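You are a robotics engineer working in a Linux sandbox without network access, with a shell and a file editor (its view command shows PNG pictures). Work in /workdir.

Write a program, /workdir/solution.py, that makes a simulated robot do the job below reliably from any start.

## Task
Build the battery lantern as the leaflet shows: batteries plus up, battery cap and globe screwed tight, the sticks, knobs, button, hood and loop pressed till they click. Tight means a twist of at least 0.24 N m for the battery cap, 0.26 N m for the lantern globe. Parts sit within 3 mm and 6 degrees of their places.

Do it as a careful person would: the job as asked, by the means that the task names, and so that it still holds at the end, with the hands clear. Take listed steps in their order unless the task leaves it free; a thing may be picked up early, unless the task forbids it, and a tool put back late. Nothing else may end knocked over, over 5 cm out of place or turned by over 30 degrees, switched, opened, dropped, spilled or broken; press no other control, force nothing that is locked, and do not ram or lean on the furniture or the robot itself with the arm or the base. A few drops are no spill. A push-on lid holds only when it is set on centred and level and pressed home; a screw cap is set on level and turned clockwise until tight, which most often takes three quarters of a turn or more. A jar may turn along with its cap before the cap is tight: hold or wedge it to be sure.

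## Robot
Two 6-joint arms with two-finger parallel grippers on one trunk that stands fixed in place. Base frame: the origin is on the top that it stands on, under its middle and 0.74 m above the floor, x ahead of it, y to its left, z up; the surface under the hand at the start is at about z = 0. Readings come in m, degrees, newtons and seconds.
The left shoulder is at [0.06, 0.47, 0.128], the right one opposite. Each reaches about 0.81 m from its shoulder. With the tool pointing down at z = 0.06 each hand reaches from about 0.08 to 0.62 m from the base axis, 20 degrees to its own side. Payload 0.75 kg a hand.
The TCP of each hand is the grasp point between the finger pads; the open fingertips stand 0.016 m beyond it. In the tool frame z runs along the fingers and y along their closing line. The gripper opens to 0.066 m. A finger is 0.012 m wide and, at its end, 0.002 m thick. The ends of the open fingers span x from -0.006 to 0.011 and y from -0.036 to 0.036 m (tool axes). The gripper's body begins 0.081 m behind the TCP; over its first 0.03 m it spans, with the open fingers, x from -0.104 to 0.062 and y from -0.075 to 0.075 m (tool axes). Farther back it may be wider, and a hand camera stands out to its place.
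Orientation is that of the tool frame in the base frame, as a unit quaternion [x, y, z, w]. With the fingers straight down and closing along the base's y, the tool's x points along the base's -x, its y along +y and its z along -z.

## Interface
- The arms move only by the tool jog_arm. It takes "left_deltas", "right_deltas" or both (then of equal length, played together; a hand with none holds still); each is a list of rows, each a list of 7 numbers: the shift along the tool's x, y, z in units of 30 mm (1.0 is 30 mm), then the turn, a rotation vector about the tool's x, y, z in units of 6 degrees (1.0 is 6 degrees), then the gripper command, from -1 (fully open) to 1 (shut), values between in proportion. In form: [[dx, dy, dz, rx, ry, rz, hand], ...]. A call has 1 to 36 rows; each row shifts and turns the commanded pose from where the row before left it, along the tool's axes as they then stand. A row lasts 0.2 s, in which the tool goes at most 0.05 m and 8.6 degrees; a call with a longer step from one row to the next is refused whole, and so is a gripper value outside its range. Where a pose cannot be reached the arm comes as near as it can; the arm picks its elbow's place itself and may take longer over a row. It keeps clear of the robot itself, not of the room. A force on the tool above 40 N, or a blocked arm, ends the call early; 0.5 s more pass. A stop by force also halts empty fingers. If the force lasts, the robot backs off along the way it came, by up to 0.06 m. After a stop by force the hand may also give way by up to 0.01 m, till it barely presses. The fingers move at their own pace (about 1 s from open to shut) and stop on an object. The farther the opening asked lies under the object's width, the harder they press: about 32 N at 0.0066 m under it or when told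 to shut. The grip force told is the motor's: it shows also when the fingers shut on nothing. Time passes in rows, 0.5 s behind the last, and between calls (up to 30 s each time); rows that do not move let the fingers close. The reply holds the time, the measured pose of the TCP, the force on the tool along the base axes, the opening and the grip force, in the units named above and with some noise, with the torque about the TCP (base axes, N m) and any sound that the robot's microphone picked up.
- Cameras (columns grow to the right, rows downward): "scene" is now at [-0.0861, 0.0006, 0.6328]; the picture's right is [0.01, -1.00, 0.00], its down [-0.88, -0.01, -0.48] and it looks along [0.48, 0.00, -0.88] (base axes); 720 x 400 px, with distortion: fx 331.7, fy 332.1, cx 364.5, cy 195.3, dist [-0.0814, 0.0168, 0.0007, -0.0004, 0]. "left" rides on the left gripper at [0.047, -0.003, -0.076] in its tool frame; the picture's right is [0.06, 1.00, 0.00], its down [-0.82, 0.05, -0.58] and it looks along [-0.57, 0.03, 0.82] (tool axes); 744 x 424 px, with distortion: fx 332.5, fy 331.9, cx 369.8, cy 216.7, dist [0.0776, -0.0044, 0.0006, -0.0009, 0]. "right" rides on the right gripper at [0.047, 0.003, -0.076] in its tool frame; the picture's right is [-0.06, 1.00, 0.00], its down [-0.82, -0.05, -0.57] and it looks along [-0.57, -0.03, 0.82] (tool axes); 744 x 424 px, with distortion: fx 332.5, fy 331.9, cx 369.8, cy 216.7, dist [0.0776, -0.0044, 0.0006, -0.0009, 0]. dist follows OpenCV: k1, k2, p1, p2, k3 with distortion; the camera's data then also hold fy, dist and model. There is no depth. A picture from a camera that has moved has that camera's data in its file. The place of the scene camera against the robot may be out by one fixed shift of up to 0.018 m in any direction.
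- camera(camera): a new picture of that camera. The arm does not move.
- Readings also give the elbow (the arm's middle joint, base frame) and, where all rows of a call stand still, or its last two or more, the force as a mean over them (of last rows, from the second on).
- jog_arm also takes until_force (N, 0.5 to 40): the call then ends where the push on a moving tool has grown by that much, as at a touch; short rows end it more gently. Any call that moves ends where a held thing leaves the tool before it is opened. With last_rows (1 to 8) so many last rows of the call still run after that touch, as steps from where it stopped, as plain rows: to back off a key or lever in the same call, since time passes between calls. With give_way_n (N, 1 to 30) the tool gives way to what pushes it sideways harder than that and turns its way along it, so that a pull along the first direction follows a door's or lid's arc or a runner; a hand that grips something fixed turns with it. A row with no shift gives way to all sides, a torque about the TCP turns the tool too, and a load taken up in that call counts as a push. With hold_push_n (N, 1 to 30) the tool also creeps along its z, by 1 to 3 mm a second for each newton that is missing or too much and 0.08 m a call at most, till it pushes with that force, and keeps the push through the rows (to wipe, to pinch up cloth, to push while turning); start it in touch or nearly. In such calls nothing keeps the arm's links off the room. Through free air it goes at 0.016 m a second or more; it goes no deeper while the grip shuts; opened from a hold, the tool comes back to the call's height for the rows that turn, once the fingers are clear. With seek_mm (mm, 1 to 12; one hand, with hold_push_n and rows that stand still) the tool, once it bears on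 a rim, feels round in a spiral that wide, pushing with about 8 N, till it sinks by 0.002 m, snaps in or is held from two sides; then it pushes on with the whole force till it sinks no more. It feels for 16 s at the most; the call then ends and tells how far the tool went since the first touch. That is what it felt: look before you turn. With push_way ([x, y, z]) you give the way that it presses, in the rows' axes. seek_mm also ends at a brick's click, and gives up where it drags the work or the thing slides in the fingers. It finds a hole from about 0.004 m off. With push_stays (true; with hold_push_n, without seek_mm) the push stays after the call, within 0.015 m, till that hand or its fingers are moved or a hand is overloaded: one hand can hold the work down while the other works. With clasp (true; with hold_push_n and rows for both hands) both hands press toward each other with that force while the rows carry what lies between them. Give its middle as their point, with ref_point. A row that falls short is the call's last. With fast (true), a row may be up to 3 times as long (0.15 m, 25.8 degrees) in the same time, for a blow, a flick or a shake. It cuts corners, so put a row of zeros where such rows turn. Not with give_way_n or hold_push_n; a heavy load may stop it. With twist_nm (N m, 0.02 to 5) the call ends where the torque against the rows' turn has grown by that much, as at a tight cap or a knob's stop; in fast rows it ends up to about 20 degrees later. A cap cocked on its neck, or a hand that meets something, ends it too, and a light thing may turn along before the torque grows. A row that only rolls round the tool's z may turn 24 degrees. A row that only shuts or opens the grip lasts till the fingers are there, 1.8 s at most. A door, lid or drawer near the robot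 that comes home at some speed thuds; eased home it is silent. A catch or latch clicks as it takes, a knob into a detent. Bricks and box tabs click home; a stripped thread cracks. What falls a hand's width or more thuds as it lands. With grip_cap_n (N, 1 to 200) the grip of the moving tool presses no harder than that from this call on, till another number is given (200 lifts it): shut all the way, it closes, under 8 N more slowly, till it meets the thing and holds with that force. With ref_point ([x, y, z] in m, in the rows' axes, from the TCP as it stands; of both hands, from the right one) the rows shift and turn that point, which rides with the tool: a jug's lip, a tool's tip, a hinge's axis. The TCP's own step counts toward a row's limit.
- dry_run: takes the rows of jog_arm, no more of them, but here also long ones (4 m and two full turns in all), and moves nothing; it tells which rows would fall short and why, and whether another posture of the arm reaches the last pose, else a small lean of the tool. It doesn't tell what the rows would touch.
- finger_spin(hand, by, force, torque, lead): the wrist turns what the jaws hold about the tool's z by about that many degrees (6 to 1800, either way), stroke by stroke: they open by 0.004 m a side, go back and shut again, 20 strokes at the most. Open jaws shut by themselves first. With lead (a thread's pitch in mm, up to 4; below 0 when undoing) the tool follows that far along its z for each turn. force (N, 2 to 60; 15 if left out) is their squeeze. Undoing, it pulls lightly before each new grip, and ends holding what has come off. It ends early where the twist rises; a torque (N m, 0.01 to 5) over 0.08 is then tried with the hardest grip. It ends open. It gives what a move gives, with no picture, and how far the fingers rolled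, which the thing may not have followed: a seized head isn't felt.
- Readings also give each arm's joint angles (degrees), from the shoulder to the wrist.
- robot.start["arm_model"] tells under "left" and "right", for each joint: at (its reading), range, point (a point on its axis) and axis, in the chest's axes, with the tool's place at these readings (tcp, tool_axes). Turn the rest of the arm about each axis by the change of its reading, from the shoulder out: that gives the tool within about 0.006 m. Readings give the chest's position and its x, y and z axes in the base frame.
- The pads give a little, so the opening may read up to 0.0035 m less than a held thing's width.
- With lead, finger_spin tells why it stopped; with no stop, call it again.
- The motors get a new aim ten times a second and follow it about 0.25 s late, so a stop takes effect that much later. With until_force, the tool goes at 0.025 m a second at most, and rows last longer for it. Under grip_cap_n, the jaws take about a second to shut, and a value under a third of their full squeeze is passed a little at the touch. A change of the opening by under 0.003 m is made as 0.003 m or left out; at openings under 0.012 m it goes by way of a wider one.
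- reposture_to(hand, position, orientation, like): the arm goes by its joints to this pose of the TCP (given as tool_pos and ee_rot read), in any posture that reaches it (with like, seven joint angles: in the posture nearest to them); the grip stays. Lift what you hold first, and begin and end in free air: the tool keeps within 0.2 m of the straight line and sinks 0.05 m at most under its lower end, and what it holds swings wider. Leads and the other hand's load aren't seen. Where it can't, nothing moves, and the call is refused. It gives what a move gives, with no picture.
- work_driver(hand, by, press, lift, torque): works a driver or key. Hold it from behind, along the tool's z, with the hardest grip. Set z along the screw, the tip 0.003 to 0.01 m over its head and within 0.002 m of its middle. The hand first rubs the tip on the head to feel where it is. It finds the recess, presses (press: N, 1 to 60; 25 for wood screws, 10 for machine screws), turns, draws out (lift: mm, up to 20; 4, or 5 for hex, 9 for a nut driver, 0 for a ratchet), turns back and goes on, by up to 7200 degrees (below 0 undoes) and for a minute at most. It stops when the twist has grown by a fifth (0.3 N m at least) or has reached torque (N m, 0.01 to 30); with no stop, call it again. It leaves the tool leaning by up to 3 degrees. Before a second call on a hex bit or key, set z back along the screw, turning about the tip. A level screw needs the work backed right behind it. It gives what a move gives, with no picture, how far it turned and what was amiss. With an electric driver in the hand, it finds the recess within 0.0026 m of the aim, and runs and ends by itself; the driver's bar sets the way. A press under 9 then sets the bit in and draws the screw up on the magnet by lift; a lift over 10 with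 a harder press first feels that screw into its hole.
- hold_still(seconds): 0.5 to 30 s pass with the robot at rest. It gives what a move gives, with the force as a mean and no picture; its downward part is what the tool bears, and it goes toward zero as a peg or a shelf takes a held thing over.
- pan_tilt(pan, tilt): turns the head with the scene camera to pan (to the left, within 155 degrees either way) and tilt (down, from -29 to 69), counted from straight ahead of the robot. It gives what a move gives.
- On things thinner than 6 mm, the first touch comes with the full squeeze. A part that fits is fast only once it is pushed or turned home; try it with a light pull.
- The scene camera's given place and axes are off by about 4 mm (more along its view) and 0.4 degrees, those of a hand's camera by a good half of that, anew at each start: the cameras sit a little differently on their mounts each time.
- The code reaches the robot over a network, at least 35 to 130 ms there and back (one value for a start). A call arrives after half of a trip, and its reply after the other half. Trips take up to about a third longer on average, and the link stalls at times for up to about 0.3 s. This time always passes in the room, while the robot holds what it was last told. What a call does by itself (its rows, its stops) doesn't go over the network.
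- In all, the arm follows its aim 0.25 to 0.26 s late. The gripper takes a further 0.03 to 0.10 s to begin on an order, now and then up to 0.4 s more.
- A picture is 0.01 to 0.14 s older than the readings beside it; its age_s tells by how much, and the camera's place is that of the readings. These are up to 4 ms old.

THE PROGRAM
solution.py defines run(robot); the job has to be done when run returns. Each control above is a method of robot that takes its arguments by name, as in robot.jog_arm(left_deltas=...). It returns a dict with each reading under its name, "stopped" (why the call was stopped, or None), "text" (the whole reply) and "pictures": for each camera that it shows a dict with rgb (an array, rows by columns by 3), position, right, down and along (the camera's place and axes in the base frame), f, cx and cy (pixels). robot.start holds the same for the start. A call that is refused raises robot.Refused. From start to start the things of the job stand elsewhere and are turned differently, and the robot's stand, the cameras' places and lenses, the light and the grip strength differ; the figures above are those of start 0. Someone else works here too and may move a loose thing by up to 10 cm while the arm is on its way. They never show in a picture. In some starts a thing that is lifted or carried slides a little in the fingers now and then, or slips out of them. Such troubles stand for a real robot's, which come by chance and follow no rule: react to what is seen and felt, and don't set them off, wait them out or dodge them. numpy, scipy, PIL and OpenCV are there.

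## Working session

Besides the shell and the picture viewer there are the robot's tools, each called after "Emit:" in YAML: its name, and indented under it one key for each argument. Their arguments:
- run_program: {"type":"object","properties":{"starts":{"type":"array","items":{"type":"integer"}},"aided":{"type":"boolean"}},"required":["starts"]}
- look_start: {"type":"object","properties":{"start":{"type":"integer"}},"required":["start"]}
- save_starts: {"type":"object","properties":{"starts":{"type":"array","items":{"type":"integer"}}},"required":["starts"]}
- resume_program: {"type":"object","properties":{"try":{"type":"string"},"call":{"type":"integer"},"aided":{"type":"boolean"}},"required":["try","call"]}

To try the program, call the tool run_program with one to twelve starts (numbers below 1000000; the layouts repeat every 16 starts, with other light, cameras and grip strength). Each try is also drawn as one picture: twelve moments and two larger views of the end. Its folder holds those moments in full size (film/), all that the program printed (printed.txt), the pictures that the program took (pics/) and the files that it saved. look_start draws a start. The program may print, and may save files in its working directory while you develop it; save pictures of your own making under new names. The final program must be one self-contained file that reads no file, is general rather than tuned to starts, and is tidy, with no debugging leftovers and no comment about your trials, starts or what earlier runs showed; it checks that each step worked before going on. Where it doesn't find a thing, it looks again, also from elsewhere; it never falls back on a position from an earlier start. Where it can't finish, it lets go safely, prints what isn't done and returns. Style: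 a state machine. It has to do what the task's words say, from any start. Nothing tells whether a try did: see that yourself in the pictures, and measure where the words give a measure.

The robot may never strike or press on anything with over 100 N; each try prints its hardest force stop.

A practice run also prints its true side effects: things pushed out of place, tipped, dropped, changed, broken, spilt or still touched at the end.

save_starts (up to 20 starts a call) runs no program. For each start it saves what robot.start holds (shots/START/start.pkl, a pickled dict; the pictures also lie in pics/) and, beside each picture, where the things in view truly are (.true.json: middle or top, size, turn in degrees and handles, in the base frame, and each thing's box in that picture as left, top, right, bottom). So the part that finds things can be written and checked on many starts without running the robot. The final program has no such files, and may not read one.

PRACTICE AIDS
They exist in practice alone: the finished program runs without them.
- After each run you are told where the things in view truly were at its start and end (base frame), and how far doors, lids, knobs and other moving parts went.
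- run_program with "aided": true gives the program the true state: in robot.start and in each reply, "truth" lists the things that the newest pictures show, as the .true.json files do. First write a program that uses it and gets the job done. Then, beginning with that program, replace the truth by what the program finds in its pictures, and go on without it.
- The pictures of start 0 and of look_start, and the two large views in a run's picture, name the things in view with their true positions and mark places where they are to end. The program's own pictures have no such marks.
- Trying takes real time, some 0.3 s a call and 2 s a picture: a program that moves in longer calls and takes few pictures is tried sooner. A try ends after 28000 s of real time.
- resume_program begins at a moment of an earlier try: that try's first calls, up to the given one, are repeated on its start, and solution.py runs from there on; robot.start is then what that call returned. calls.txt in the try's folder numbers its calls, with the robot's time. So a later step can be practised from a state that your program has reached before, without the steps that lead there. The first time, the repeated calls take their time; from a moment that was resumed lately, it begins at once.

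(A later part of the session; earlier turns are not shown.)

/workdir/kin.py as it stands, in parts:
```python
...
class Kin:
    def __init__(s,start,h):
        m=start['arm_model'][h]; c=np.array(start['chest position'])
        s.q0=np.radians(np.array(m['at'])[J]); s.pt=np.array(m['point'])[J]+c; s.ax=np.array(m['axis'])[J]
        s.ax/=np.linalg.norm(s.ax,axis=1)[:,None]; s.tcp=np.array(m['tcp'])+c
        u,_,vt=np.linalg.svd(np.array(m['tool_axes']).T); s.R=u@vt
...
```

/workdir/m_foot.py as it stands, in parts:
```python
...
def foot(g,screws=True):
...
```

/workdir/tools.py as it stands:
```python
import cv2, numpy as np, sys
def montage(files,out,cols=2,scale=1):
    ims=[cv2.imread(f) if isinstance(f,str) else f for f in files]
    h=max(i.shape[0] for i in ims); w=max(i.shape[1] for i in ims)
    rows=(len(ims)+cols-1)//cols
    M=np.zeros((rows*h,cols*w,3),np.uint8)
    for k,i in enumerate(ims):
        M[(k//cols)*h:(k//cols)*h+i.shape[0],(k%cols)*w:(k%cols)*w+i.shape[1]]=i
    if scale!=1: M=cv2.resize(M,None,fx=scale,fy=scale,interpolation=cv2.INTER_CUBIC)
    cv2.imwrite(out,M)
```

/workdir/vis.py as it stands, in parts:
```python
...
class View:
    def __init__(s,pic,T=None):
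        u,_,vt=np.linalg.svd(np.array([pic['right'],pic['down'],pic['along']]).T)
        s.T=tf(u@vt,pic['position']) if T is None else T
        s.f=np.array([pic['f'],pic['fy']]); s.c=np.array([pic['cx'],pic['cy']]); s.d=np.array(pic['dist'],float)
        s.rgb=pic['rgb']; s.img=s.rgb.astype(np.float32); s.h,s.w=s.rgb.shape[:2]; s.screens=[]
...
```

View /workdir/tmp/a.png

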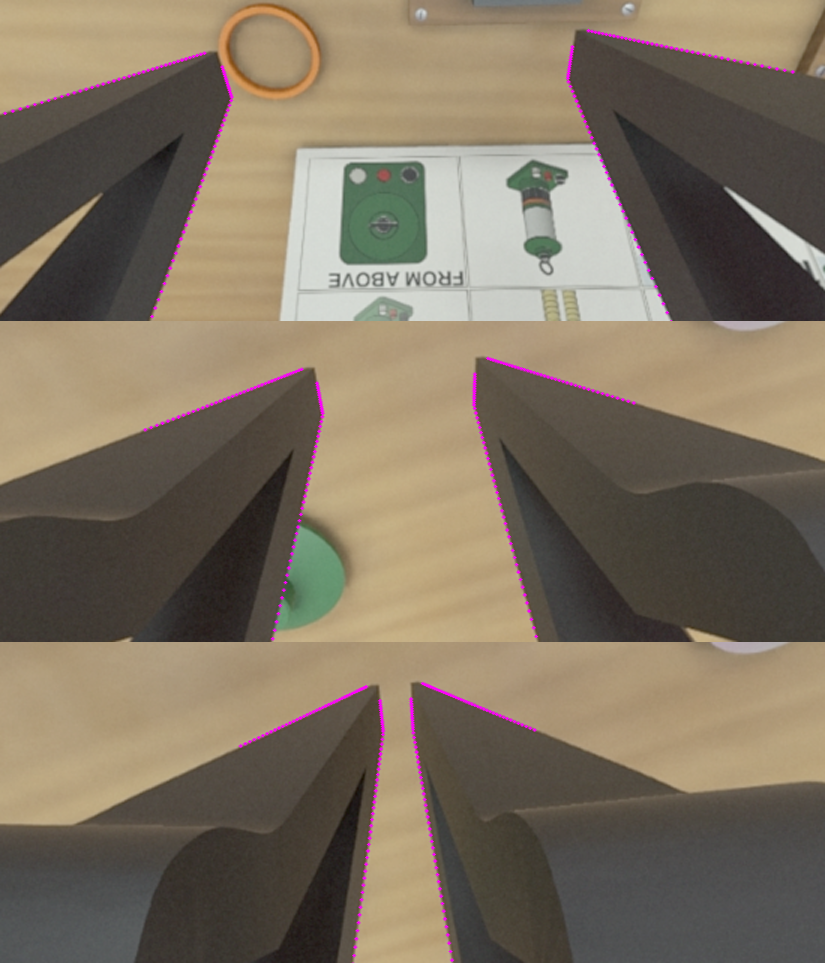

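```bash
cd /workdir
mkdir -p src; cat > src/a_geo.py <<'E'
"""Builds the battery lantern with two arms, as a state machine.

Each arm first calibrates itself on its own fingers and on the lantern's foot. The head camera finds the parts, the hand
cameras fit edge models to them, and every part is then taken, aligned, pushed or screwed home, and checked.
Shapes are written in millimetres; everything else is in metres and radians unless a name says otherwise.
"""
import itertools

import cv2
import numpy as np
from scipy.ndimage import gaussian_filter1d
from scipy.optimize import least_squares
from scipy.spatial import ConvexHull
from scipy.spatial.transform import Rotation

MM = 0.001
DEG = np.pi / 180
UP = np.array([0.0, 0.0, 1.0])


# ---------------------------------------------------------------- poses

def turn(vector):
    return cv2.Rodrigues(np.array(vector, float))[0]


def turn_of(matrix):
    return Rotation.from_matrix(matrix).as_rotvec()


def pose(rotation=None, position=(0, 0, 0)):
    result = np.eye(4)
    if rotation is not None:
        result[:3, :3] = rotation
    result[:3, 3] = position
    return result


def inverse(frame):
    return pose(frame[:3, :3].T, -frame[:3, :3].T @ frame[:3, 3])


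def apply(frame, points):
    return np.asarray(points) @ frame[:3, :3].T + frame[:3, 3]


def shifted(frame, shift):
    return pose(frame[:3, :3], frame[:3, 3] + shift)


def nudged(frame, change):
    """The frame shifted by change[:3] and turned about its own origin by change[3:], in the parent's axes."""
    return pose(turn(change[3:6]) @ frame[:3, :3], frame[:3, 3] + change[:3])


def change_between(frame, origin):
    return np.r_[frame[:3, 3] - origin[:3, 3], turn_of(frame[:3, :3] @ origin[:3, :3].T)]


def unit(vectors):
    return vectors / np.maximum(np.linalg.norm(vectors, axis=-1, keepdims=True), 1e-12)


def swing(source, target):
    """The shortest rotation that takes one direction to another."""
    axis = np.cross(source, target)
    return turn(unit(axis) * np.arctan2(np.linalg.norm(axis), np.dot(source, target)))


def angle_between(first, second):
    return np.arctan2(np.linalg.norm(np.cross(first, second)), np.dot(first, second))


def wrapped(angle, period=2 * np.pi):
    return (angle + period / 2) % period - period / 2


def heading(vector):
    return np.arctan2(vector[1], vector[0])


def spread(shift_mm, turn_deg):
    """The covariance of a pose from its standard deviations."""
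    return np.diag(np.r_[np.ones(3) * shift_mm * MM, np.ones(3) * turn_deg * DEG] ** 2)


# ---------------------------------------------------------------- pictures and edge models

class View:
    """A picture with its camera; screens are solids that may hide things in it."""

    def __init__(self, picture):
        left, _, right = np.linalg.svd(np.array([picture["right"], picture["down"], picture["along"]]).T)
        self.frame = pose(left @ right, picture["position"])
        self.focal = np.array([picture["f"], picture.get("fy", picture["f"])])
        self.centre = np.array([picture["cx"], picture["cy"]])
        self.distortion = np.array(picture.get("dist", np.zeros(5)), float)
        self.image = np.asarray(picture["rgb"], np.float32)
        self.height, self.width = self.image.shape[:2]
        self.screens = []

    @property
    def eye(self):
        return self.frame[:3, 3]

    def project(self, points):
        local = (points - self.eye) @ self.frame[:3, :3]
        depth = np.maximum(local[..., 2], 1e-3)
        x, y = np.clip(local[..., 0] / depth, -2, 2), np.clip(local[..., 1] / depth, -2, 2)
        k1, k2, p1, p2, k3 = self.distortion
        square = x * x + y * y
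        gain = 1 + square * (k1 + square * (k2 + square * k3))
        return np.stack([x * gain + 2 * p1 * x * y + p2 * (square + 2 * x * x),
                         y * gain + p1 * (square + 2 * y * y) + 2 * p2 * x * y], -1) * self.focal + self.centre

    def rays(self, pixels):
        matrix = np.array([[self.focal[0], 0, self.centre[0]], [0, self.focal[1], self.centre[1]], [0, 0, 1]])
        flat = cv2.undistortPointsIter(np.array(pixels, float).reshape(-1, 1, 2), matrix, self.distortion,
                                       None, None, (3, 30, 1e-9)).reshape(-1, 2)
        return unit(np.c_[flat, np.ones(len(flat))] @ self.frame[:3, :3].T)

    def on_level(self, pixels, height):
        rays = self.rays(pixels)
        return self.eye + rays * ((height - self.eye[2]) / np.minimum(rays[:, 2], -1e-3))[:, None]

    def inside(self, pixels, margin=3):
        return ((pixels > margin) & (pixels < np.array([self.width, self.height]) - 1 - margin)).all(-1)

    def colours(self, pixels, blend=cv2.INTER_LINEAR):
        grid = np.atleast_3d(pixels).reshape(len(pixels), -1, 2).astype(np.float32)
        found = cv2.remap(self.image, grid[..., 0], grid[..., 1], blend, borderMode=cv2.BORDER_REPLICATE)
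        return found.reshape(pixels.shape[:-1] + (3,))


# The colour step expected across an edge, from outside to inside; ANY takes a step of any colour.
ANY = (0, 0, 0)
GREEN = (-0.7, 1.4, -0.7)
DARK = (-0.6, -0.6, -0.6)
LIGHT = (0.6, 0.6, 0.6)
PALE = (-0.2, 0, 1.2)
RED = (0.5, -1.2, 0)
YELLOW = (0.5, 0.6, -1.0)
BLUE = (-0.9, -0.3, 0.6)
ORANGE = (0.8, -0.4, -0.9)
STEEL = (1.2, -0.6, 0.6)


class Shape:
    """Edges to look for and solids that hide them.

    An edge is a row of circles swept along a curve: its silhouette counts while the surface normal lies within
    `half` degrees of the middle normal, and otherwise it may show as a crease. Inside is to the left of the curve.
    """

    def __init__(self, tint=ANY):
        self.rows = np.zeros((0, 18))
        self.solids = []
        self.tint = tint

    def paint(self, tint):
        self.tint = tint
        return self

    def sweep(self, centres, tangents, normals, radius, half, crease, step=None):
        count = len(centres)
        fixed = [radius * MM, np.cos(half * DEG), crease, *self.tint, *(self.tint if step is None else step)]
        rows = np.c_[centres * MM, np.broadcast_to(tangents, (count, 3)), np.broadcast_to(normals, (count, 3)),
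                     np.tile(fixed, (count, 1))]
        self.rows = np.vstack([self.rows, rows])
        return self

    def rim(self, radius, height, count, at=(0, 0), fillet=0, facing=45, half=45, crease=1, arc=(0, 360), step=None):
        angles = (arc[0] + (np.arange(count) + 0.5) * (arc[1] - arc[0]) / count) * DEG
        outward = np.c_[np.cos(angles), np.sin(angles), 0 * angles]
        normals = outward * np.cos(facing * DEG) + UP * np.sin(facing * DEG)
        inset = fillet / np.cos(half * DEG) if half < 90 else 0
        return self.sweep(outward * radius + [*at, height] - inset * normals, np.cross(UP, outward), normals,
                          fillet, half, crease, step)

    def edge(self, start, end, count, normal=(0, 0, 1), fillet=0, half=45, crease=1, step=None):
        start, end, normal = np.array(start, float), np.array(end, float), unit(np.array(normal, float))
        centres = start + ((np.arange(count) + 0.5) / count)[:, None] * (end - start)
        return self.sweep(centres - fillet / np.cos(half * DEG) * normal, unit(end - start), normal,
                          fillet, half, crease, step)

    def wall(self, radius, low, high, count, at=(0, 0), normal=(1, 0, 0), half=180):
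        centres = np.c_[np.tile(at, (count, 1)), low + (np.arange(count) + 0.5) / count * (high - low)]
        return self.sweep(centres, UP, unit(np.array(normal, float)), radius, half, 0)

    def tube(self, inner, outer, low, high, at=(0, 0), skin=0.4):
        sizes = [inner + skin if inner else 0, outer - skin, low + skin, high - skin, *at]
        self.solids.append((np.eye(4), "tube", np.array(sizes) * MM))
        return self

    def hull(self, corners, skin=0.4):
        planes = np.unique(ConvexHull(np.array(corners, float) * MM).equations.round(6), axis=0)
        planes[:, 3] += skin * MM
        self.solids.append((np.eye(4), "hull", planes))
        return self

    def join(self, other, frame=np.eye(4), edges=True):
        if edges:
            rows, back = other.rows, frame[:3, :3].T
            moved = np.c_[apply(frame, rows[:, :3]), rows[:, 3:6] @ back, rows[:, 6:9] @ back, rows[:, 9:]]
            self.rows = np.vstack([self.rows, moved])
        self.solids += other.placed(frame)
        return self

    def placed(self, frame):
        return [(frame @ local, kind, sizes) for local, kind, sizes in self.solids]

    def outline(self, eye):
        """Points, directions, weights and colour steps of all edges as they show from a place."""
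        rows = self.rows
        centres, tangents, normals, radii = rows[:, :3], rows[:, 3:6], rows[:, 6:9], rows[:, 9:10]
        sight = eye - centres
        sight = sight - tangents * (sight * tangents).sum(1, keepdims=True)
        sine = np.clip(radii / np.linalg.norm(sight, axis=1, keepdims=True), 0, 1)
        sight = unit(sight)
        aside = np.cross(tangents, sight) * np.sqrt(1 - sine ** 2)
        sides = [sine * sight + aside, sine * sight - aside]
        shows = [((side * normals).sum(1) >= rows[:, 10]) & (sine[:, 0] < 1) for side in sides]
        crease = rows[:, 11] * (~shows[0] & ~shows[1] & ((sight * normals).sum(1) > 0))
        return (np.vstack([centres + radii * way for way in (*sides, normals)]),
                np.vstack([tangents, -tangents, tangents]), np.r_[shows[0], shows[1], crease],
                np.vstack([rows[:, 12:15], rows[:, 12:15], rows[:, 15:18]]))


def hidden(points, eye, solids):
    """Which points lie in or behind one of the solids, seen from the eye."""
    result = np.zeros(len(points), bool)
    for frame, kind, sizes in solids:
        back = inverse(frame)
        start = apply(back, points)
        way = apply(back, eye) - start
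        way[abs(way) < 1e-9] = 1e-9
        if kind == "hull":
            rate = way @ sizes[:, :3].T
            rate[abs(rate) < 1e-12] = 1e-12
            reach = -(start @ sizes[:, :3].T + sizes[:, 3]) / rate
            result |= np.where(rate < 0, reach, 0).max(1, initial=0) < np.where(rate > 0, reach, 1).min(1, initial=1)
        else:
            ends = (sizes[2:4, None] - start[:, 2]) / way[:, 2]
            first, last = np.maximum(ends.min(0), 0), np.minimum(ends.max(0), 1)
            flat, flat_way = start[:, :2] - sizes[4:], way[:, :2]
            nearest = np.clip(-(flat * flat_way).sum(1) / (flat_way ** 2).sum(1), first, last)
            radii = [np.linalg.norm(flat + along[:, None] * flat_way, axis=1) for along in (nearest, first, last)]
            result |= (first < last) & (radii[0] < sizes[1]) & (np.maximum(radii[1], radii[2]) > sizes[0])
    return result


class Outline:
    """The visible edge points of a shape in a view, with the inward normals in the picture."""

    def __init__(self, shape, view, frame):
        eye = apply(inverse(frame), view.eye)
        points, ways, weights, steps = shape.outline(eye)
        index = np.flatnonzero(weights > 0)
        world = apply(frame, points[index])
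        pixels = view.project(world)
        along = view.project(world + 1e-4 * ways[index] @ frame[:3, :3].T) - pixels
        keep = (np.linalg.norm(along, axis=1) > 1e-3) & view.inside(pixels)
        keep &= ~hidden(points[index], eye, shape.solids) & ~hidden(world, view.eye, view.screens)
        self.view, self.index = view, index[keep]
        self.points, self.weights, self.steps = points[self.index], weights[self.index], steps[self.index]
        self.pixels, self.along = pixels[keep], unit(along[keep])
        self.normals = np.c_[self.along[:, 1], -self.along[:, 0]]

    def match(self, scale):
        """For each point the offset in pixels to the likeliest edge along its normal, and that edge's strength."""
        reach = int(2 * scale + 3)
        offsets = np.arange(-reach, reach + 0.01, 0.5)
        line = self.pixels[:, None] + self.normals[:, None] * offsets[None, :, None]
        profile = sum(self.view.colours(line + side * self.along[:, None], cv2.INTER_CUBIC) for side in (-1, 0, 1)) / 3
        slope = 2 * gaussian_filter1d(profile, 1.2, axis=1, order=1)[:, 4:-4]
        response = np.where(self.steps.any(1)[:, None], np.maximum((slope * self.steps[:, None]).sum(-1), 0),
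                            np.linalg.norm(slope, axis=-1))
        before, middle, after = response[:, :-2], response[:, 1:-1], response[:, 2:]
        peak = (middle >= before) & (middle > after)
        place = offsets[5:-5] + peak * 0.25 * (before - after) / np.minimum(before - 2 * middle + after, -1e-6)
        score = peak * np.sqrt(np.maximum(middle - 2, 0)) * np.exp(-0.5 * (place / scale) ** 2)
        best = np.arange(len(score)), score.argmax(1)
        return place[best], (score[best] > 0) * np.clip((middle[best] - 2) / 5, 0, 1)

    def best_shift(self, reach):
        """The shift in pixels at which the outline as a whole meets the most edges."""
        smooth = cv2.GaussianBlur(self.view.image, (0, 0), 1.2)
        slopes = np.dstack([cv2.Sobel(smooth, cv2.CV_32F, 1, 0), cv2.Sobel(smooth, cv2.CV_32F, 0, 1)]) / 8
        slopes = np.pad(slopes, ((reach, reach), (reach, reach), (0, 0)))
        size = 2 * reach + 1
        votes = np.zeros((size, size))
        for (u, v), (a, b), step in zip(self.pixels.round().astype(int), self.normals, self.steps):
            patch = slopes[v:v + size, u:u + size]
            across, along = a * patch[..., :3] + b * patch[..., 3:], b * patch[..., :3] - a * patch[..., 3:]
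            if step.any():
                votes += np.clip(across @ step - 0.7 * abs(along @ step), 0, 6)
            else:
                votes += np.clip(np.linalg.norm(across, axis=-1) - 0.7 * np.linalg.norm(along, axis=-1), 0, 6)
        row, column = np.unravel_index(votes.argmax(), votes.shape)
        return np.array([column - reach, row - reach], float)

    def slopes(self, frame):
        """How far each point moves along its normal for a small change of the frame."""
        here = self.view.project(apply(frame, self.points))
        moved = [self.view.project(apply(nudged(frame, change * 1e-5), self.points)) for change in np.eye(6)]
        return ((np.array(moved) - here) * self.normals).sum(-1).T / 1e-5


class Fit:
    """The pose of a shape in one or more views, near a guess of the given covariance."""

    def __init__(self, shape, views, guess, covariance, search=0, start=None, scales=(4, 3, 2, 1.5, 1, 1)):
        views = views if isinstance(views, list) else [views]
        self.frame = (guess if start is None else start).copy()
        self.quality, self.count, self.information = 0.0, 0, np.zeros((6, 6))
        prior = np.linalg.inv(covariance)
        if search:
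            self.search(Outline(shape, views[-1], self.frame), search, covariance)
        for scale in scales:
            outlines = [outline for outline in (Outline(shape, view, self.frame) for view in views) if len(outline.index)]
            if not outlines:
                break
            offsets, strengths = (np.concatenate(values) for values in zip(*(line.match(scale) for line in outlines)))
            slopes = np.vstack([line.slopes(self.frame) for line in outlines])
            weights = np.concatenate([line.weights for line in outlines])
            known, change = change_between(self.frame, guess), np.zeros(6)
            for _ in range(3):
                misses = offsets - slopes @ change
                trust = weights * strengths / (1 + (2 * misses / scale) ** 2) / scale ** 2
                self.information = slopes.T @ (slopes * trust[:, None])
                change = np.linalg.solve(self.information + prior, slopes.T @ (trust * offsets) - prior @ known)
            self.frame = nudged(self.frame, change)
            self.quality = float((weights * strengths * (abs(misses) < 1)).sum() / weights.sum())
            self.count = len(weights)
        self.covariance = np.linalg.inv(self.information + prior)

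    def search(self, outline, reach, covariance):
        if len(outline.index):
            shift, slopes = outline.best_shift(reach), outline.slopes(self.frame)
            normal = slopes.T @ slopes + np.linalg.inv(covariance)
            self.frame = nudged(self.frame, np.linalg.solve(normal, slopes.T @ (outline.normals @ shift)))

E
cat > src/c_arm.py <<'E'

# ---------------------------------------------------------------- the arms

def about(axis, angles):
    """Rotations about the y (1) or z (2) axis by an array of angles."""
    first, second = (2, 0) if axis == 1 else (0, 1)
    result = np.zeros(np.shape(angles) + (3, 3))
    result[..., axis, axis] = 1
    result[..., first, first] = result[..., second, second] = np.cos(angles)
    result[..., second, first], result[..., first, second] = np.sin(angles), -np.sin(angles)
    return result


class Chain:
    """The kinematics of one arm. Joints: waist, shoulder, elbow, forearm roll, wrist pitch, wrist roll."""

    def __init__(self, start, side):
        model = start["arm_model"][side]
        points = np.array(model["point"]) + start["chest position"]
        self.shoulder, elbow, wrist = points[1], points[3], points[5]
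        tool = np.array(model["tcp"]) + start["chest position"]
        self.upper, self.fore, self.hand = (np.linalg.norm(b - a) for a, b in
                                            ((self.shoulder, elbow), (elbow, wrist), (wrist, tool)))
        outward = np.cross(model["axis"][1], UP)
        self.crook = np.arctan2((elbow - self.shoulder) @ outward, elbow[2] - self.shoulder[2]) - model["at"][1] * DEG
        self.limits = np.array(model["range"])[[0, 1, 3, 4, 5, 6]] * DEG

    def links(self, joints):
        """Elbow, wrist and the tool's frame for an array of joint angles."""
        q = np.moveaxis(np.asarray(joints), -1, 0)
        waist = about(2, q[0])
        elbow = self.shoulder + self.upper * (waist @ about(1, q[1] + self.crook))[..., 2]
        forearm = waist @ about(1, q[1] + q[2])
        wrist = elbow + self.fore * forearm[..., 2]
        tool = np.zeros(q.shape[1:] + (4, 4))
        tool[..., :3, :3] = forearm @ about(2, q[3]) @ about(1, q[4]) @ about(2, q[5])
        tool[..., :3, 3], tool[..., 3, 3] = wrist + self.hand * tool[..., :3, 2], 1
        return elbow, wrist, tool

    def forward(self, joints):
        return self.links(joints)[2]

    def backward(self, tools):
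        """Joint angles for an array of tool frames; nan where the arm is too short."""
        reach = tools[..., :3, 3] - self.hand * tools[..., :3, 2] - self.shoulder
        distance = np.linalg.norm(reach, axis=-1)
        with np.errstate(invalid="ignore"):
            bend = np.arccos((distance ** 2 - self.upper ** 2 - self.fore ** 2) / (2 * self.upper * self.fore))
        waist = np.arctan2(reach[..., 1], reach[..., 0])
        lean = np.arccos(reach[..., 2] / distance) - np.arctan2(self.fore * np.sin(bend), self.upper + self.fore * np.cos(bend))
        rest = np.swapaxes(about(2, waist) @ about(1, lean + bend), -1, -2) @ tools[..., :3, :3]
        return np.stack([waist, lean - self.crook, bend + self.crook, np.arctan2(rest[..., 1, 2], rest[..., 0, 2]),
                         np.arccos(np.clip(rest[..., 2, 2], -1, 1)), np.arctan2(rest[..., 2, 1], -rest[..., 2, 0])], -1)

    def jacobian(self, joints):
        here = self.forward(joints)
        return np.array([change_between(self.forward(joints + step * 1e-6), here) for step in np.eye(6)]).T / 1e-6

    def weight(self, joints):
        """The lever of the arm's own weight about each joint, in metres."""
        joints = np.asarray(joints)
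        loads = []
        for step in np.eye(6) * 1e-5:
            drops = []
            for sign in (-1, 1):
                elbow, wrist, tool = self.links(joints + sign * step)
                drops.append(0.5 * elbow[..., 2] + 0.5 * wrist[..., 2] + 0.5 * tool[..., 2, 3])
            loads.append((drops[0] - drops[1]) / 2e-5)
        return np.stack(loads, -1)

E
cat > dev_vis.py <<'E'
def overlay(shape,view,T,sc=3,box=None,flip=True,more=(),pad=12,gamma=0.6):
    uv=Outline(shape,view,T).pixels
    if box is None:
        q=np.vstack([uv]+[Outline(a,view,b).pixels for a,b in more])
        if not len(q): q=np.array([[20,20],[700,400]])
        box=[max(0,int(q[:,0].min())-pad),max(0,int(q[:,1].min())-pad),int(q[:,0].max())+pad,int(q[:,1].max())+pad]
    im=(255*(view.image[box[1]:box[3],box[0]:box[2],::-1]/255.)**gamma).astype(np.uint8)
    if sc>20: sc=sc/max(im.shape[:2])
    im=cv2.resize(im,None,fx=sc,fy=sc,interpolation=cv2.INTER_CUBIC)
    for q,c in [(uv,(255,0,255))]+[(Outline(a,view,b).pixels,(255,255,0)) for a,b in more]:
        for p in (q-box[:2]+0.5)*sc-0.5: cv2.circle(im,(int(p[0]*16),int(p[1]*16)),18,c,-1,cv2.LINE_AA,4)
    return np.ascontiguousarray(im[::-1,::-1]) if flip else im
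def calib(build,G,free,groups,poses,cov,scales=(3,2,2,1.5,1,1,1),gsd=2.0,T0s=None,quiet=False):
    """joint fit of geometry (mm) and poses; groups = list of view lists that share a pose"""
    G=dict(G); G0=dict(G); poses=list(poses); T0s=T0s or list(poses); L=np.linalg.inv(cov); m=len(free)
    groups=[g if isinstance(g,list) else [g] for g in groups]
    for sg in scales:
        sh=build(G); alt=[build({**G,k:G[k]+0.01}) for k in free]; A=np.eye(m)/gsd**2; b=-np.array([G[k]-G0[k] for k in free])/gsd**2; keep=[]; res=[]
        for g,T,T0 in zip(groups,poses,T0s):
            Jp=[];Jg=[];W=[];O=[]
            for v in g:
                o=Outline(sh,v,T)
                if not len(o.index): continue
                off,w=o.match(sg); eye=apply(inverse(T),v.eye); Jp.append(o.slopes(T))
                Jg.append(np.array([((v.project(apply(T,a.outline(eye)[0][o.index]))-o.pixels)*o.normals).sum(1)/0.01 for a in alt]).T)
                W.append(o.weights*w/(1+(off/(0.5*sg))**2)); O.append(off); res.append((o.weights*w*(abs(off)<1)).sum()/o.weights.sum())
            Jp,Jg,ww,off=np.vstack(Jp),np.vstack(Jg),np.concatenate(W),np.concatenate(O)
            Hp=np.linalg.inv(Jp.T@(Jp*ww[:,None])+L); Hpg=Jp.T@(Jg*ww[:,None]); bp=Jp.T@(ww*off)-L@change_between(T,T0)
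            A+=Jg.T@(Jg*ww[:,None])-Hpg.T@Hp@Hpg; b+=Jg.T@(ww*off)-Hpg.T@Hp@bp; keep.append((Hp,Hpg,bp))
        dg=np.linalg.solve(A,b)
        for k,d in zip(free,dg): G[k]+=d
        poses=[nudged(T,Hp@(bp-Hpg@dg)) for T,(Hp,Hpg,bp) in zip(poses,keep)]
    sdv=np.sqrt(np.diag(np.linalg.inv(A)))
    if not quiet: print(', '.join(f'{k}={G[k]:.2f}({s:.2f})' for k,s in zip(free,sdv)),'q',np.round(res,2) if len(res)<12 else np.round(np.percentile(res,[0,25,50,100]),2))
    return G,poses
def show(x): return np.round(np.asarray(x)*[1e3,1e3,1e3,57.296,57.296,57.296],2)
E
cat > lib.py <<'E'
import glob,pickle,json,sys
for _f in sorted(glob.glob('/workdir/src/*.py')): exec(compile(open(_f).read(),_f,'exec'))
exec(open('/workdir/dev_vis.py').read())
from tools import montage
np.set_printoptions(suppress=True,precision=3,linewidth=170)
def toolT(s,h): return pose(Rotation.from_quat(s[h+'_ee_rot']).as_matrix(),s[h+'_tool_pos'])
E
python3 -c "
from lib import *
d=pickle.load(open('runs/005_start0/data.pkl','rb'))
for h in('left','right'):
    c=Chain(d['start'],h); print(c.shoulder,c.upper,c.fore,c.hand,c.crook/DEG)
    for s in d['shots'][::9]:
        T=toolT(s['state'],h); q=c.backward(T); print(q/DEG,s['state'][h+'_joint angles'],abs(c.forward(q)-T).max().round(6),c.weight(q))
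"
```

```text
[0.06  0.47  0.128] 0.30591546217868754 0.29997174866977055 0.19974255931072876 11.233063192581232
[-32.702 -25.201 120.006  -0.069  84.878 -32.696] [32.7, -25.2, 0.0, 120.0, 0.1, 85.0, 32.6] 0.0 [0.    0.189 0.299 0.    0.001 0.   ]
[-32.63  -25.25  120.158  -0.035  84.934 -32.741] [32.5, -25.3, 0.0, 120.2, 0.1, 85.0, 32.6] 0.0 [0.    0.188 0.299 0.    0.    0.   ]
[-32.454 -25.477 120.329  -0.132  84.929 -32.557] [32.5, -25.4, 0.0, 120.3, 0.1, 85.0, 32.5] 0.0 [0.    0.186 0.299 0.    0.    0.   ]
[-64.152  42.427  51.567   0.637  87.187 -19.268] [64.1, 42.4, 0.0, 51.6, -0.6, 87.2, 19.2] 0.0 [ 0.     0.667  0.297 -0.001 -0.002  0.   ]
[-49.246   8.228 110.32   -9.831  42.687  26.691] [49.2, 8.2, 0.0, 110.4, 9.9, 42.7, -26.9] 0.0 [0.    0.449 0.296 0.01  0.031 0.   ]
[ 0.06  -0.47   0.128] 0.3059356304845841 0.29997658241936154 0.19965535304619306 11.222639490301315
[60.609 31.919 68.411 -0.075 79.103 60.508] [60.6, 31.9, 0.0, 68.4, -0.1, 79.1, 60.5] 0.0 [0.    0.61  0.296 0.    0.001 0.   ]
[  57.575   34.823   63.089   -0.159   82.125 -121.257] [57.6, 34.8, 0.0, 63.1, -0.2, 82.0, -121.4] 0.0 [ 0.     0.627  0.297  0.    -0.     0.   ]
[ 18.703  -8.366 132.073   1.427  55.301 -22.594] [18.7, -8.4, 0.0, 132.1, 1.4, 55.3, -22.6] 0.0 [ 0.     0.274  0.251 -0.002  0.002  0.   ]
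[ 31.935 -25.802 120.937   0.708  84.696  31.986] [32.0, -25.8, 0.0, 121.0, 0.7, 84.7, 31.9] 0.0 [ 0.     0.184  0.299 -0.001  0.     0.   ]
[ 31.815 -25.964 120.942   0.745  84.696  31.862] [31.8, -26.0, 0.0, 121.0, 0.8, 84.7, 31.9] 0.0 [ 0.     0.183  0.299 -0.001  0.001  0.   ]
```

```bash
cd /workdir; cat > m_parts.py <<'E'
from lib import *
def fingers(w):
    s=Shape(DARK)
    for k in(-1,1):
        at=lambda x,y,z:(x,k*(w/2+y),z)
        for a,b,n in (((14.27,15.8,-16),(7.82,2.08,15.91),40),((6,-.04,15.91),(-2,-.06,15.91),14),((-2,-.06,15.91),(-18.68,4.6,-30),40)):
            a,b=(at(*a),at(*b))[::k]; s.edge(a,b,n,(1,0,-1),half=0)
    return s
def finger_solids(w):
    s=Shape()
    for k in(-1,1):
        s.hull([(x,k*(w/2+y),z) for x,y,z in[(-2,0,16),(7.8,0,16),(-2,2,16),(7.8,2.1,16),(-18.7,4.6,-30),(24.3,4.6,-30),(17.1,21.8,-30),(-11.5,21.8,-30)]],-0.7)
        s.hull([(x,k*(w/2+y),z) for x in(-26,31) for y in(4.6,27) for z in(-38,-60)]+[(x,k*(w/2+y),-30) for x in(-18.7,24.3) for y in(4.6,22)],-0.7)
    return s
GF=dict(hx=56,hy=44,cr=11.7,zp=19.3,nx=16.15,rn=25.,ri=23,zn=54,rb=29.1,zb=42,px=-40.2,py=28.3,rp=2.67,zpin=28.5,sx=69.1,sy=59.1,rs=3.24,zs=6.37,tr=15,to=9.75,ti=8.55,zt=53.4,fil=1.,ox=0,oy=0)
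def foot(g,screws=True):
    s=Shape(GREEN);hx,hy,cr,zp,f=g['hx'],g['hy'],g['cr'],g['zp'],g['fil']
    for k in(-1,1):
        s.edge([k*hx,-k*(hy-cr),zp],[k*hx,k*(hy-cr),zp],24,(k,0,1),f,crease=0).edge([k*(hx-cr),k*hy,zp],[-k*(hx-cr),k*hy,zp],30,(0,k,1),f,crease=0)
    for k,(a,b) in enumerate([(1,1),(-1,1),(-1,-1),(1,-1)]):
        at=(a*(hx-cr),b*(hy-cr)); s.rim(cr,zp,6,at,f,crease=0,arc=(90*k,90*k+90)).wall(cr,7,zp-f,3,at,(a,b,0),45).rim(cr,6,6,at,facing=-45,arc=(90*k,90*k+90))
    N=(g['nx'],0)
    s.rim(g['ri'],g['zn'],60,N,facing=135,step=DARK).wall(g['rb'],zp,g['zb'],8,N)
    s.tube(g['ri'],g['rn'],0,g['zn'],N).tube(g['ri'],g['rb'],0,g['zb'],N).hull([[a*(hx-u),b*(hy-v),z] for a in(-1,1) for b in(-1,1) for z in(6,zp-.5) for u,v in((.5,7),(7,.5))])
    for k in(-1,0,1):
        at=(g['px'],k*g['py']); s.paint(STEEL).rim(g['rp'],g['zpin'],12,at,.4).tube(0,g['rp'],0,g['zpin'],at)
        at=(g['nx']+g['tr']*np.cos(k*2.0944),g['tr']*np.sin(k*2.0944)); s.paint(LIGHT).rim(g['to'],g['zt'],20,at).rim(g['ti'],g['zt'],20,at,facing=135,step=DARK).tube(g['ti'],g['to'],0,g['zt'],at)
    if screws:
        for a in(-1,1):
            for b in(-1,1): s.paint(PALE).rim(g['rs'],g['zs'],20,(a*g['sx']+g['ox'],b*g['sy']+g['oy']))
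    return s
def knob(tint):
    return lambda g:Shape(tint).rim(g['r'],g['h'],40,fillet=g['f'],crease=.3,step=LIGHT).rim(g['r'],0,40,facing=-45,fillet=.3).wall(g['r'],1,g['h']-1.5,8).tube(0,g['r'],0,g['h']-.4)
def battery(g):
    r=g['r']
    return (Shape(BLUE).rim(r,0,24,facing=-45,fillet=.5).wall(r,1,g['zb']-1,20).rim(r,g['zb'],24,facing=0,half=0,step=YELLOW)
       .paint(ANY).wall(r,g['zb']+1,g['h']-1,5).paint((-.5,-.4,1.2)).rim(r,g['h'],24,fillet=.6,crease=.5).tube(0,r,0,g['h']))
def stick(g):
    return (Shape(YELLOW).rim(g['r'],g['h'],24,fillet=g['f'],crease=0).wall(g['r'],g['zc']+1,g['h']-2,24).rim(g['r'],g['zc'],20,facing=0,half=0).tube(0,g['r'],g['zc'],g['h']-.6)
       .paint(PALE).wall(g['rc'],g['z0'],g['zc'],4).rim(g['rc'],g['z0'],24,facing=-45).tube(0,g['rc'],g['z0'],g['zc']))
def ring(g):
    return (Shape(ORANGE).rim(g['ro'],g['h'],60,fillet=.5,crease=.3,step=LIGHT).rim(g['ro'],0,60,facing=-45,fillet=.5).wall(g['ro'],1,g['h']-1,3)
      .rim(g['ri'],g['h'],60,facing=135,fillet=.5,crease=.3,step=DARK).rim(g['ri'],0,60,facing=-135,fillet=.5).tube(g['ri'],g['ro'],0,g['h']))
def reflector(g):
    return (Shape((-.5,-.2,1.2)).rim(g['r'],g['z1'],60,facing=35,half=35).paint(ANY).rim(g['rk'],g['h'],20,fillet=.6).wall(g['rk'],g['z2'],g['h']-1,3).rim(g['r'],0,40,facing=-45)
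      .tube(0,g['r'],0,g['z1']).tube(0,g['rk'],0,g['h']-.3))
def cap(g):
    s=Shape(DARK).rim(g['r'],0,60,facing=-45,fillet=.5).wall(g['r'],1,g['z1']-1,10).rim(g['r'],g['z1'],60,fillet=.5,crease=.3,step=LIGHT).rim(g['rn'],g['zn'],60,fillet=.5,crease=.3,step=LIGHT).rim(g['ri'],g['zn'],60,facing=135,crease=.5,step=DARK)
    s.tube(0,g['r'],0,g['z1']).tube(g['ri'],g['rn'],0,g['zn']).tube(0,g['rn'],0,g['zn']-9)
    for k in range(3):
        a=g['a']*DEG*3+k*120*DEG; at=(g['sr']*np.cos(a),g['sr']*np.sin(a))
        s.paint(LIGHT).rim(g['so'],g['h'],24,at).rim(g['si'],g['h'],16,at,facing=135,step=DARK).tube(0,g['so'],0,g['h'],at)
    return s
def hood(g):
    return (Shape(GREEN).rim(g['r'],g['z1'],80,facing=35,half=35,crease=.2,step=LIGHT).rim(g['r'],g['z0'],80,facing=-45).rim(g['rb'],g['zb'],40,fillet=.6,step=LIGHT).rim(g['rb'],g['z2'],40,facing=35,half=0,step=DARK).paint(DARK).wall(g['rb'],g['z2'],g['zb']-1,4)
      .wall(g['rp'],g['zb'],g['h']-1,3).rim(g['rp'],g['zb'],14,half=0).paint(ANY).rim(g['rp'],g['h'],16,fillet=.6,step=LIGHT).tube(0,g['r'],g['z0'],g['z1']).tube(0,g['rb'],0,g['zb']).tube(0,g['rp'],0,g['h']))
def globe(g):
    return (Shape(GREEN).rim(g['r'],0,60,facing=-45,crease=0).wall(g['r'],1,g['zc']-1,5).rim(g['r'],g['zc'],60,crease=.0).rim(g['ri'],0,60,facing=-135,crease=0).rim(g['rg'],g['zc'],60,half=0,step=(.7,-1.4,.7)).tube(g['ri'],g['r'],0,g['zc'])
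      .paint(PALE).wall(g['rg'],g['zc']+2,g['h']-1,24).rim(g['rg'],g['h'],60))
def loop(g):
    s=Shape(DARK).rim(g['r'],0,30,facing=-45,fillet=.4,crease=0).wall(g['r'],1,g['h']-1,8).rim(g['r'],g['h'],30,fillet=.6,crease=0).tube(0,g['r'],0,g['h'])
    t=Shape(DARK).rim(g['R'],0,48,fillet=g['t'],half=180,crease=0).tube(g['R']-g['t'],g['R']+g['t'],-g['t']*.6,g['t']*.6)
    return s.join(t,pose(turn([np.pi/2,0,0]),[0,0,g['zr']*MM]))
P=dict(white=(knob(PALE),dict(r=9.5,h=15,f=1.2),'r h'),black=(knob(DARK),dict(r=9.5,h=15,f=1.2),'r h'),red=(knob(RED),dict(r=7.5,h=15,f=1.2),'r h'),
 bat=(battery,dict(r=7.1,h=49,zb=37),'r zb h'),rack=(stick,dict(r=5.5,h=66,f=1.5,zc=15,rc=6.5,z0=8),'r zc rc z0'),ring=(ring,dict(ro=28.8,ri=24.5,h=8),'ro ri h'),
 refl=(reflector,dict(r=22,z1=9,rk=6,h=20,z2=14),'r z1 rk h'),cap=(cap,dict(r=29,z1=28,rn=24,zn=44,ri=22,a=0,sr=13,so=6.3,si=3.5,h=45),'r z1 rn zn ri a sr so si h'),
 hood=(hood,dict(r=36,z1=10,z0=8,rb=14,zb=29,z2=18,rp=3.5,h=37),'r z1 z0 rb zb z2 rp h'),globe=(globe,dict(r=28.3,ri=25.5,zc=13,rg=26,h=88),'r ri zc rg h'),loop=(loop,dict(r=9,h=13,R=13.5,t=1.8,zr=26),'r h R t zr'))
E
cat > t6.py <<'E'
from m_parts import *
d=pickle.load(open('runs/005_start0/data.pkl','rb')); S=d['shots']; C={h:Chain(d['start'],h) for h in('left','right')}
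NOM={'left':np.array([[0.0601,-0.8164,-0.5744,0.0471],[0.9982,0.0493,0.0344,-0.0028],[0.0002,-0.5754,0.8178,-0.0751],[0,0,0,1]]),'right':np.array([[-0.0601,-0.8163,-0.5745,0.047],[0.9982,-0.0493,-0.0343,0.0028],[-0.0003,-0.5755,0.8178,-0.077],[0,0,0,1]])}
for h in NOM: u,_,vt=np.linalg.svd(NOM[h][:3,:3]); NOM[h][:3,:3]=u@vt
M={}
for h in C:
    vs=[View(s['pic']) for s in S if s['cam']==h][:6]
    for v in vs: v.frame=np.eye(4)
    f=Fit(fingers(66),vs,inverse(NOM[h]),spread(3,.25),scales=(12,9,6,4,3,2,1,1)); M[h]=inverse(f.frame); print(h,f.quality,show(change_between(M[h],NOM[h])))
T0=pose(None,[.315,-.03,0]); obs=[]
for s in S:
    h=s['cam']; v=s['view']=View(s['pic']); Tt=v.frame@inverse(NOM[h]); s['q']=C[h].backward(Tt); v.frame=Tt@M[h]; v.screens=finger_solids(66).placed(Tt)
    if s['tag']=='foot':
        f=Fit(foot(GF),v,T0,spread(10,3),search=35,scales=(6,5,4,3,2,1.5,1,1)); obs.append((h,s['q'],inverse(v.frame)@f.frame))
def true(h,q,x):
    o=x[:9] if h=='left' else x[9:18]; w=C[h].weight(q); return C[h].forward(q+o[:6]+w*[0,o[6],o[7],o[8],o[8],0])@M[h]
def res(x):
    r=[]
    for h,q,X in obs:
        X=X.copy(); X[:3,3]*=1+x[22]; r.append(show(change_between(true(h,q,x)@X,nudged(T0,np.r_[x[18:21],0,0,x[21]])))*0+change_between(true(h,q,x)@X,nudged(T0,np.r_[x[18:21],0,0,x[21]]))/[3e-4,3e-4,3e-4,.002,.002,.002])
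    return np.r_[np.ravel(r),x/np.r_[[.03]*6,[.02]*3,[.03]*6,[.02]*3,[5e-4]*3,.003,.02]]
o=least_squares(res,np.zeros(23),x_scale=.01); x=o.x; print(x[:18].reshape(2,9)/DEG,x[18:]*1e3); print((o.fun[:len(obs)*6].reshape(-1,6)*[.3,.3,.3,.115,.115,.115]).std(0))
for s in S:
    h=s['cam']; v=s['view']; v.frame=true(h,s['q'],x); v.screens=finger_solids(66).placed(v.frame@inverse(M[h]))
pickle.dump([(s['tag'],s['pic'],s['view'].frame,s['view'].screens) for s in S],open('tmp/cal005.pkl','wb'))
E
python3 t6.py; cat > t7.py <<'E'
from m_parts import *
S=pickle.load(open('tmp/cal005.pkl','rb')); V={}
for tag,pic,fr,sc in S:
    v=View(pic); v.frame=fr; v.screens=sc; V.setdefault(tag,[]).append(v)
def lying(c,yaw,tilt,zc):
    R=turn([0,0,yaw*DEG])@turn([tilt*DEG,0,0]); return pose(R,np.array(c)-R[:,2]*zc)
T=dict(white=[.334,.102,0],black=[.153,.135,0],red=[.344,.369,0],bat=[.265,.136,0],rack=[.407,.22,.011],ring=[.407,-.18,0],refl=[.273,-.155,0],cap=[.121,-.089,0],hood=[.329,-.369,0])
T={k:pose(None,p) for k,p in T.items()}; T['globe']=lying([.189,.02,.028],-8,90,.044); T['loop']=lying([.088,.31,.006],2,103,.0205); T['cap'][:3,:3]=turn([0,0,(-106+90)*DEG])
ims=[]; out={}
for k,(b,G,free) in P.items():
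    cov=spread(3,.3) if k not in('globe','loop') else spread(3,3)
    fs=[Fit(b(G),v,T[k],cov,search=12) for v in V[k]]
    print(k,[show(change_between(f.frame,T[k]))[:3] for f in fs])
    f=Fit(b(G),V[k],T[k],cov,start=fs[0].frame)
    G,Ts=calib(b,G,free.split(),[V[k]],[f.frame],cov,T0s=[T[k]],scales=(4,3,3,2,2,1.5,1,1)); print('   ',show(change_between(Ts[0],T[k]))); out[k]=G
    ims.append(overlay(b(G),V[k][1],Ts[0],330))
montage(ims,'tmp/a.png',4)
E
python3 t7.py
```

```text
left 0.999113475177305 [-0.85  1.14 -0.82 -0.28  0.03 -0.27]
right 0.9894190984150619 [-1.67  1.57  5.9  -0.01  0.01  0.14]
[[-0.03   0.402  0.369  0.636 -0.065 -0.663 -0.459 -1.069 -2.18 ]
 [-0.698  0.044  0.334  2.201 -0.286 -3.084  0.074 -0.963  1.725]] [ 1.055  0.921  0.375  4.961 -6.444]
[0.345 0.339 0.252 0.121 0.121 0.073]
white [array([ 0.16,  0.7 , -0.32]), array([ 0.41,  1.25, -0.04])]
r=9.61(0.07), h=14.60(0.53) q [0.96 0.74]
    [ 0.54  0.64 -0.71 -0.03 -0.06  0.  ]
black [array([ 0.79,  0.7 , -1.77]), array([ 0.62, -0.58, -2.77])]
r=9.54(0.06), h=14.14(0.28) q [0.9  0.94]
    [ 0.24  0.75 -0.88 -0.05 -0.03  0.  ]
red [array([ 0.38,  1.31, -3.14]), array([ 0.26, -0.51, -3.34])]
r=7.35(0.06), h=14.69(0.26) q [0.9  0.91]
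    [-0.5   1.39 -1.29 -0.06  0.01 -0.  ]
bat [array([ 1.56,  1.15, -2.73]), array([ 1.45, -0.39, -2.67])]
r=6.88(0.05), zb=35.98(0.41), h=48.89(0.43) q [0.85 0.93]
    [ 0.84  1.14 -0.73 -0.02 -0.   -0.  ]
rack [array([-0.58,  1.42,  0.71]), array([ 0.75,  1.85, -0.16])]
r=5.87(0.05), zc=16.86(0.50), rc=6.80(0.13), z0=8.72(0.52) q [0.92 0.94]
    [ 1.05  1.29 -1.55  0.14 -0.13  0.  ]
ring [array([0.27, 0.82, 0.56]), array([ 0.21,  0.32, -0.2 ])]
ro=29.07(0.07), ri=25.04(0.08), h=7.96(0.17) q [0.98 0.96]
    [ 0.85  1.39 -1.2   0.1  -0.16 -0.  ]
refl [array([ 1.02,  0.73, -0.37]), array([ 0.92,  0.58, -0.43])]
r=22.00(0.06), z1=9.46(0.26), rk=6.06(0.09), h=20.16(0.30) q [0.95 0.86]
    [ 1.11  0.82 -1.06 -0.01 -0.16  0.  ]
cap [array([1.35, 0.6 , 0.85]), array([1.42, 0.78, 0.46])]
r=28.98(0.07), z1=28.52(0.36), rn=23.73(0.10), zn=44.45(0.24), ri=23.13(0.08), a=0.20(0.12), sr=12.47(0.05), so=6.64(0.04), si=4.03(0.05), h=44.60(0.23) q [0.85 0.91]
    [ 1.4   0.6   0.62 -0.17  0.09  0.  ]
hood [array([ 1.25,  1.43, -2.91]), array([ 0.78,  1.51, -3.04])]
r=35.60(0.07), z1=9.92(0.87), z0=7.04(0.88), rb=14.81(0.08), zb=29.01(0.86), z2=18.01(0.87), rp=3.85(0.08), h=37.10(0.87) q [0.74 0.83]
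    [ 0.74  1.23 -2.08  0.11 -0.31 -0.  ]
globe [array([-1.18,  1.84,  1.93]), array([-1.51, -0.2 ,  0.84])]
r=27.55(0.19), ri=26.95(0.66), zc=10.70(0.31), rg=26.54(0.07), h=87.43(0.28) q [0.36 0.34]
    [-0.48  0.52  1.57  1.6  -0.23  0.12]
loop [array([ 0.39,  0.87, -4.24]), array([-0.71, -2.05, -3.7 ])]
r=8.62(0.07), h=12.68(0.28), R=13.09(0.09), t=2.09(0.05), zr=25.17(0.19) q [0.86 0.65]
    [-1.6   0.19  0.24  2.72 -1.85  2.71]
```

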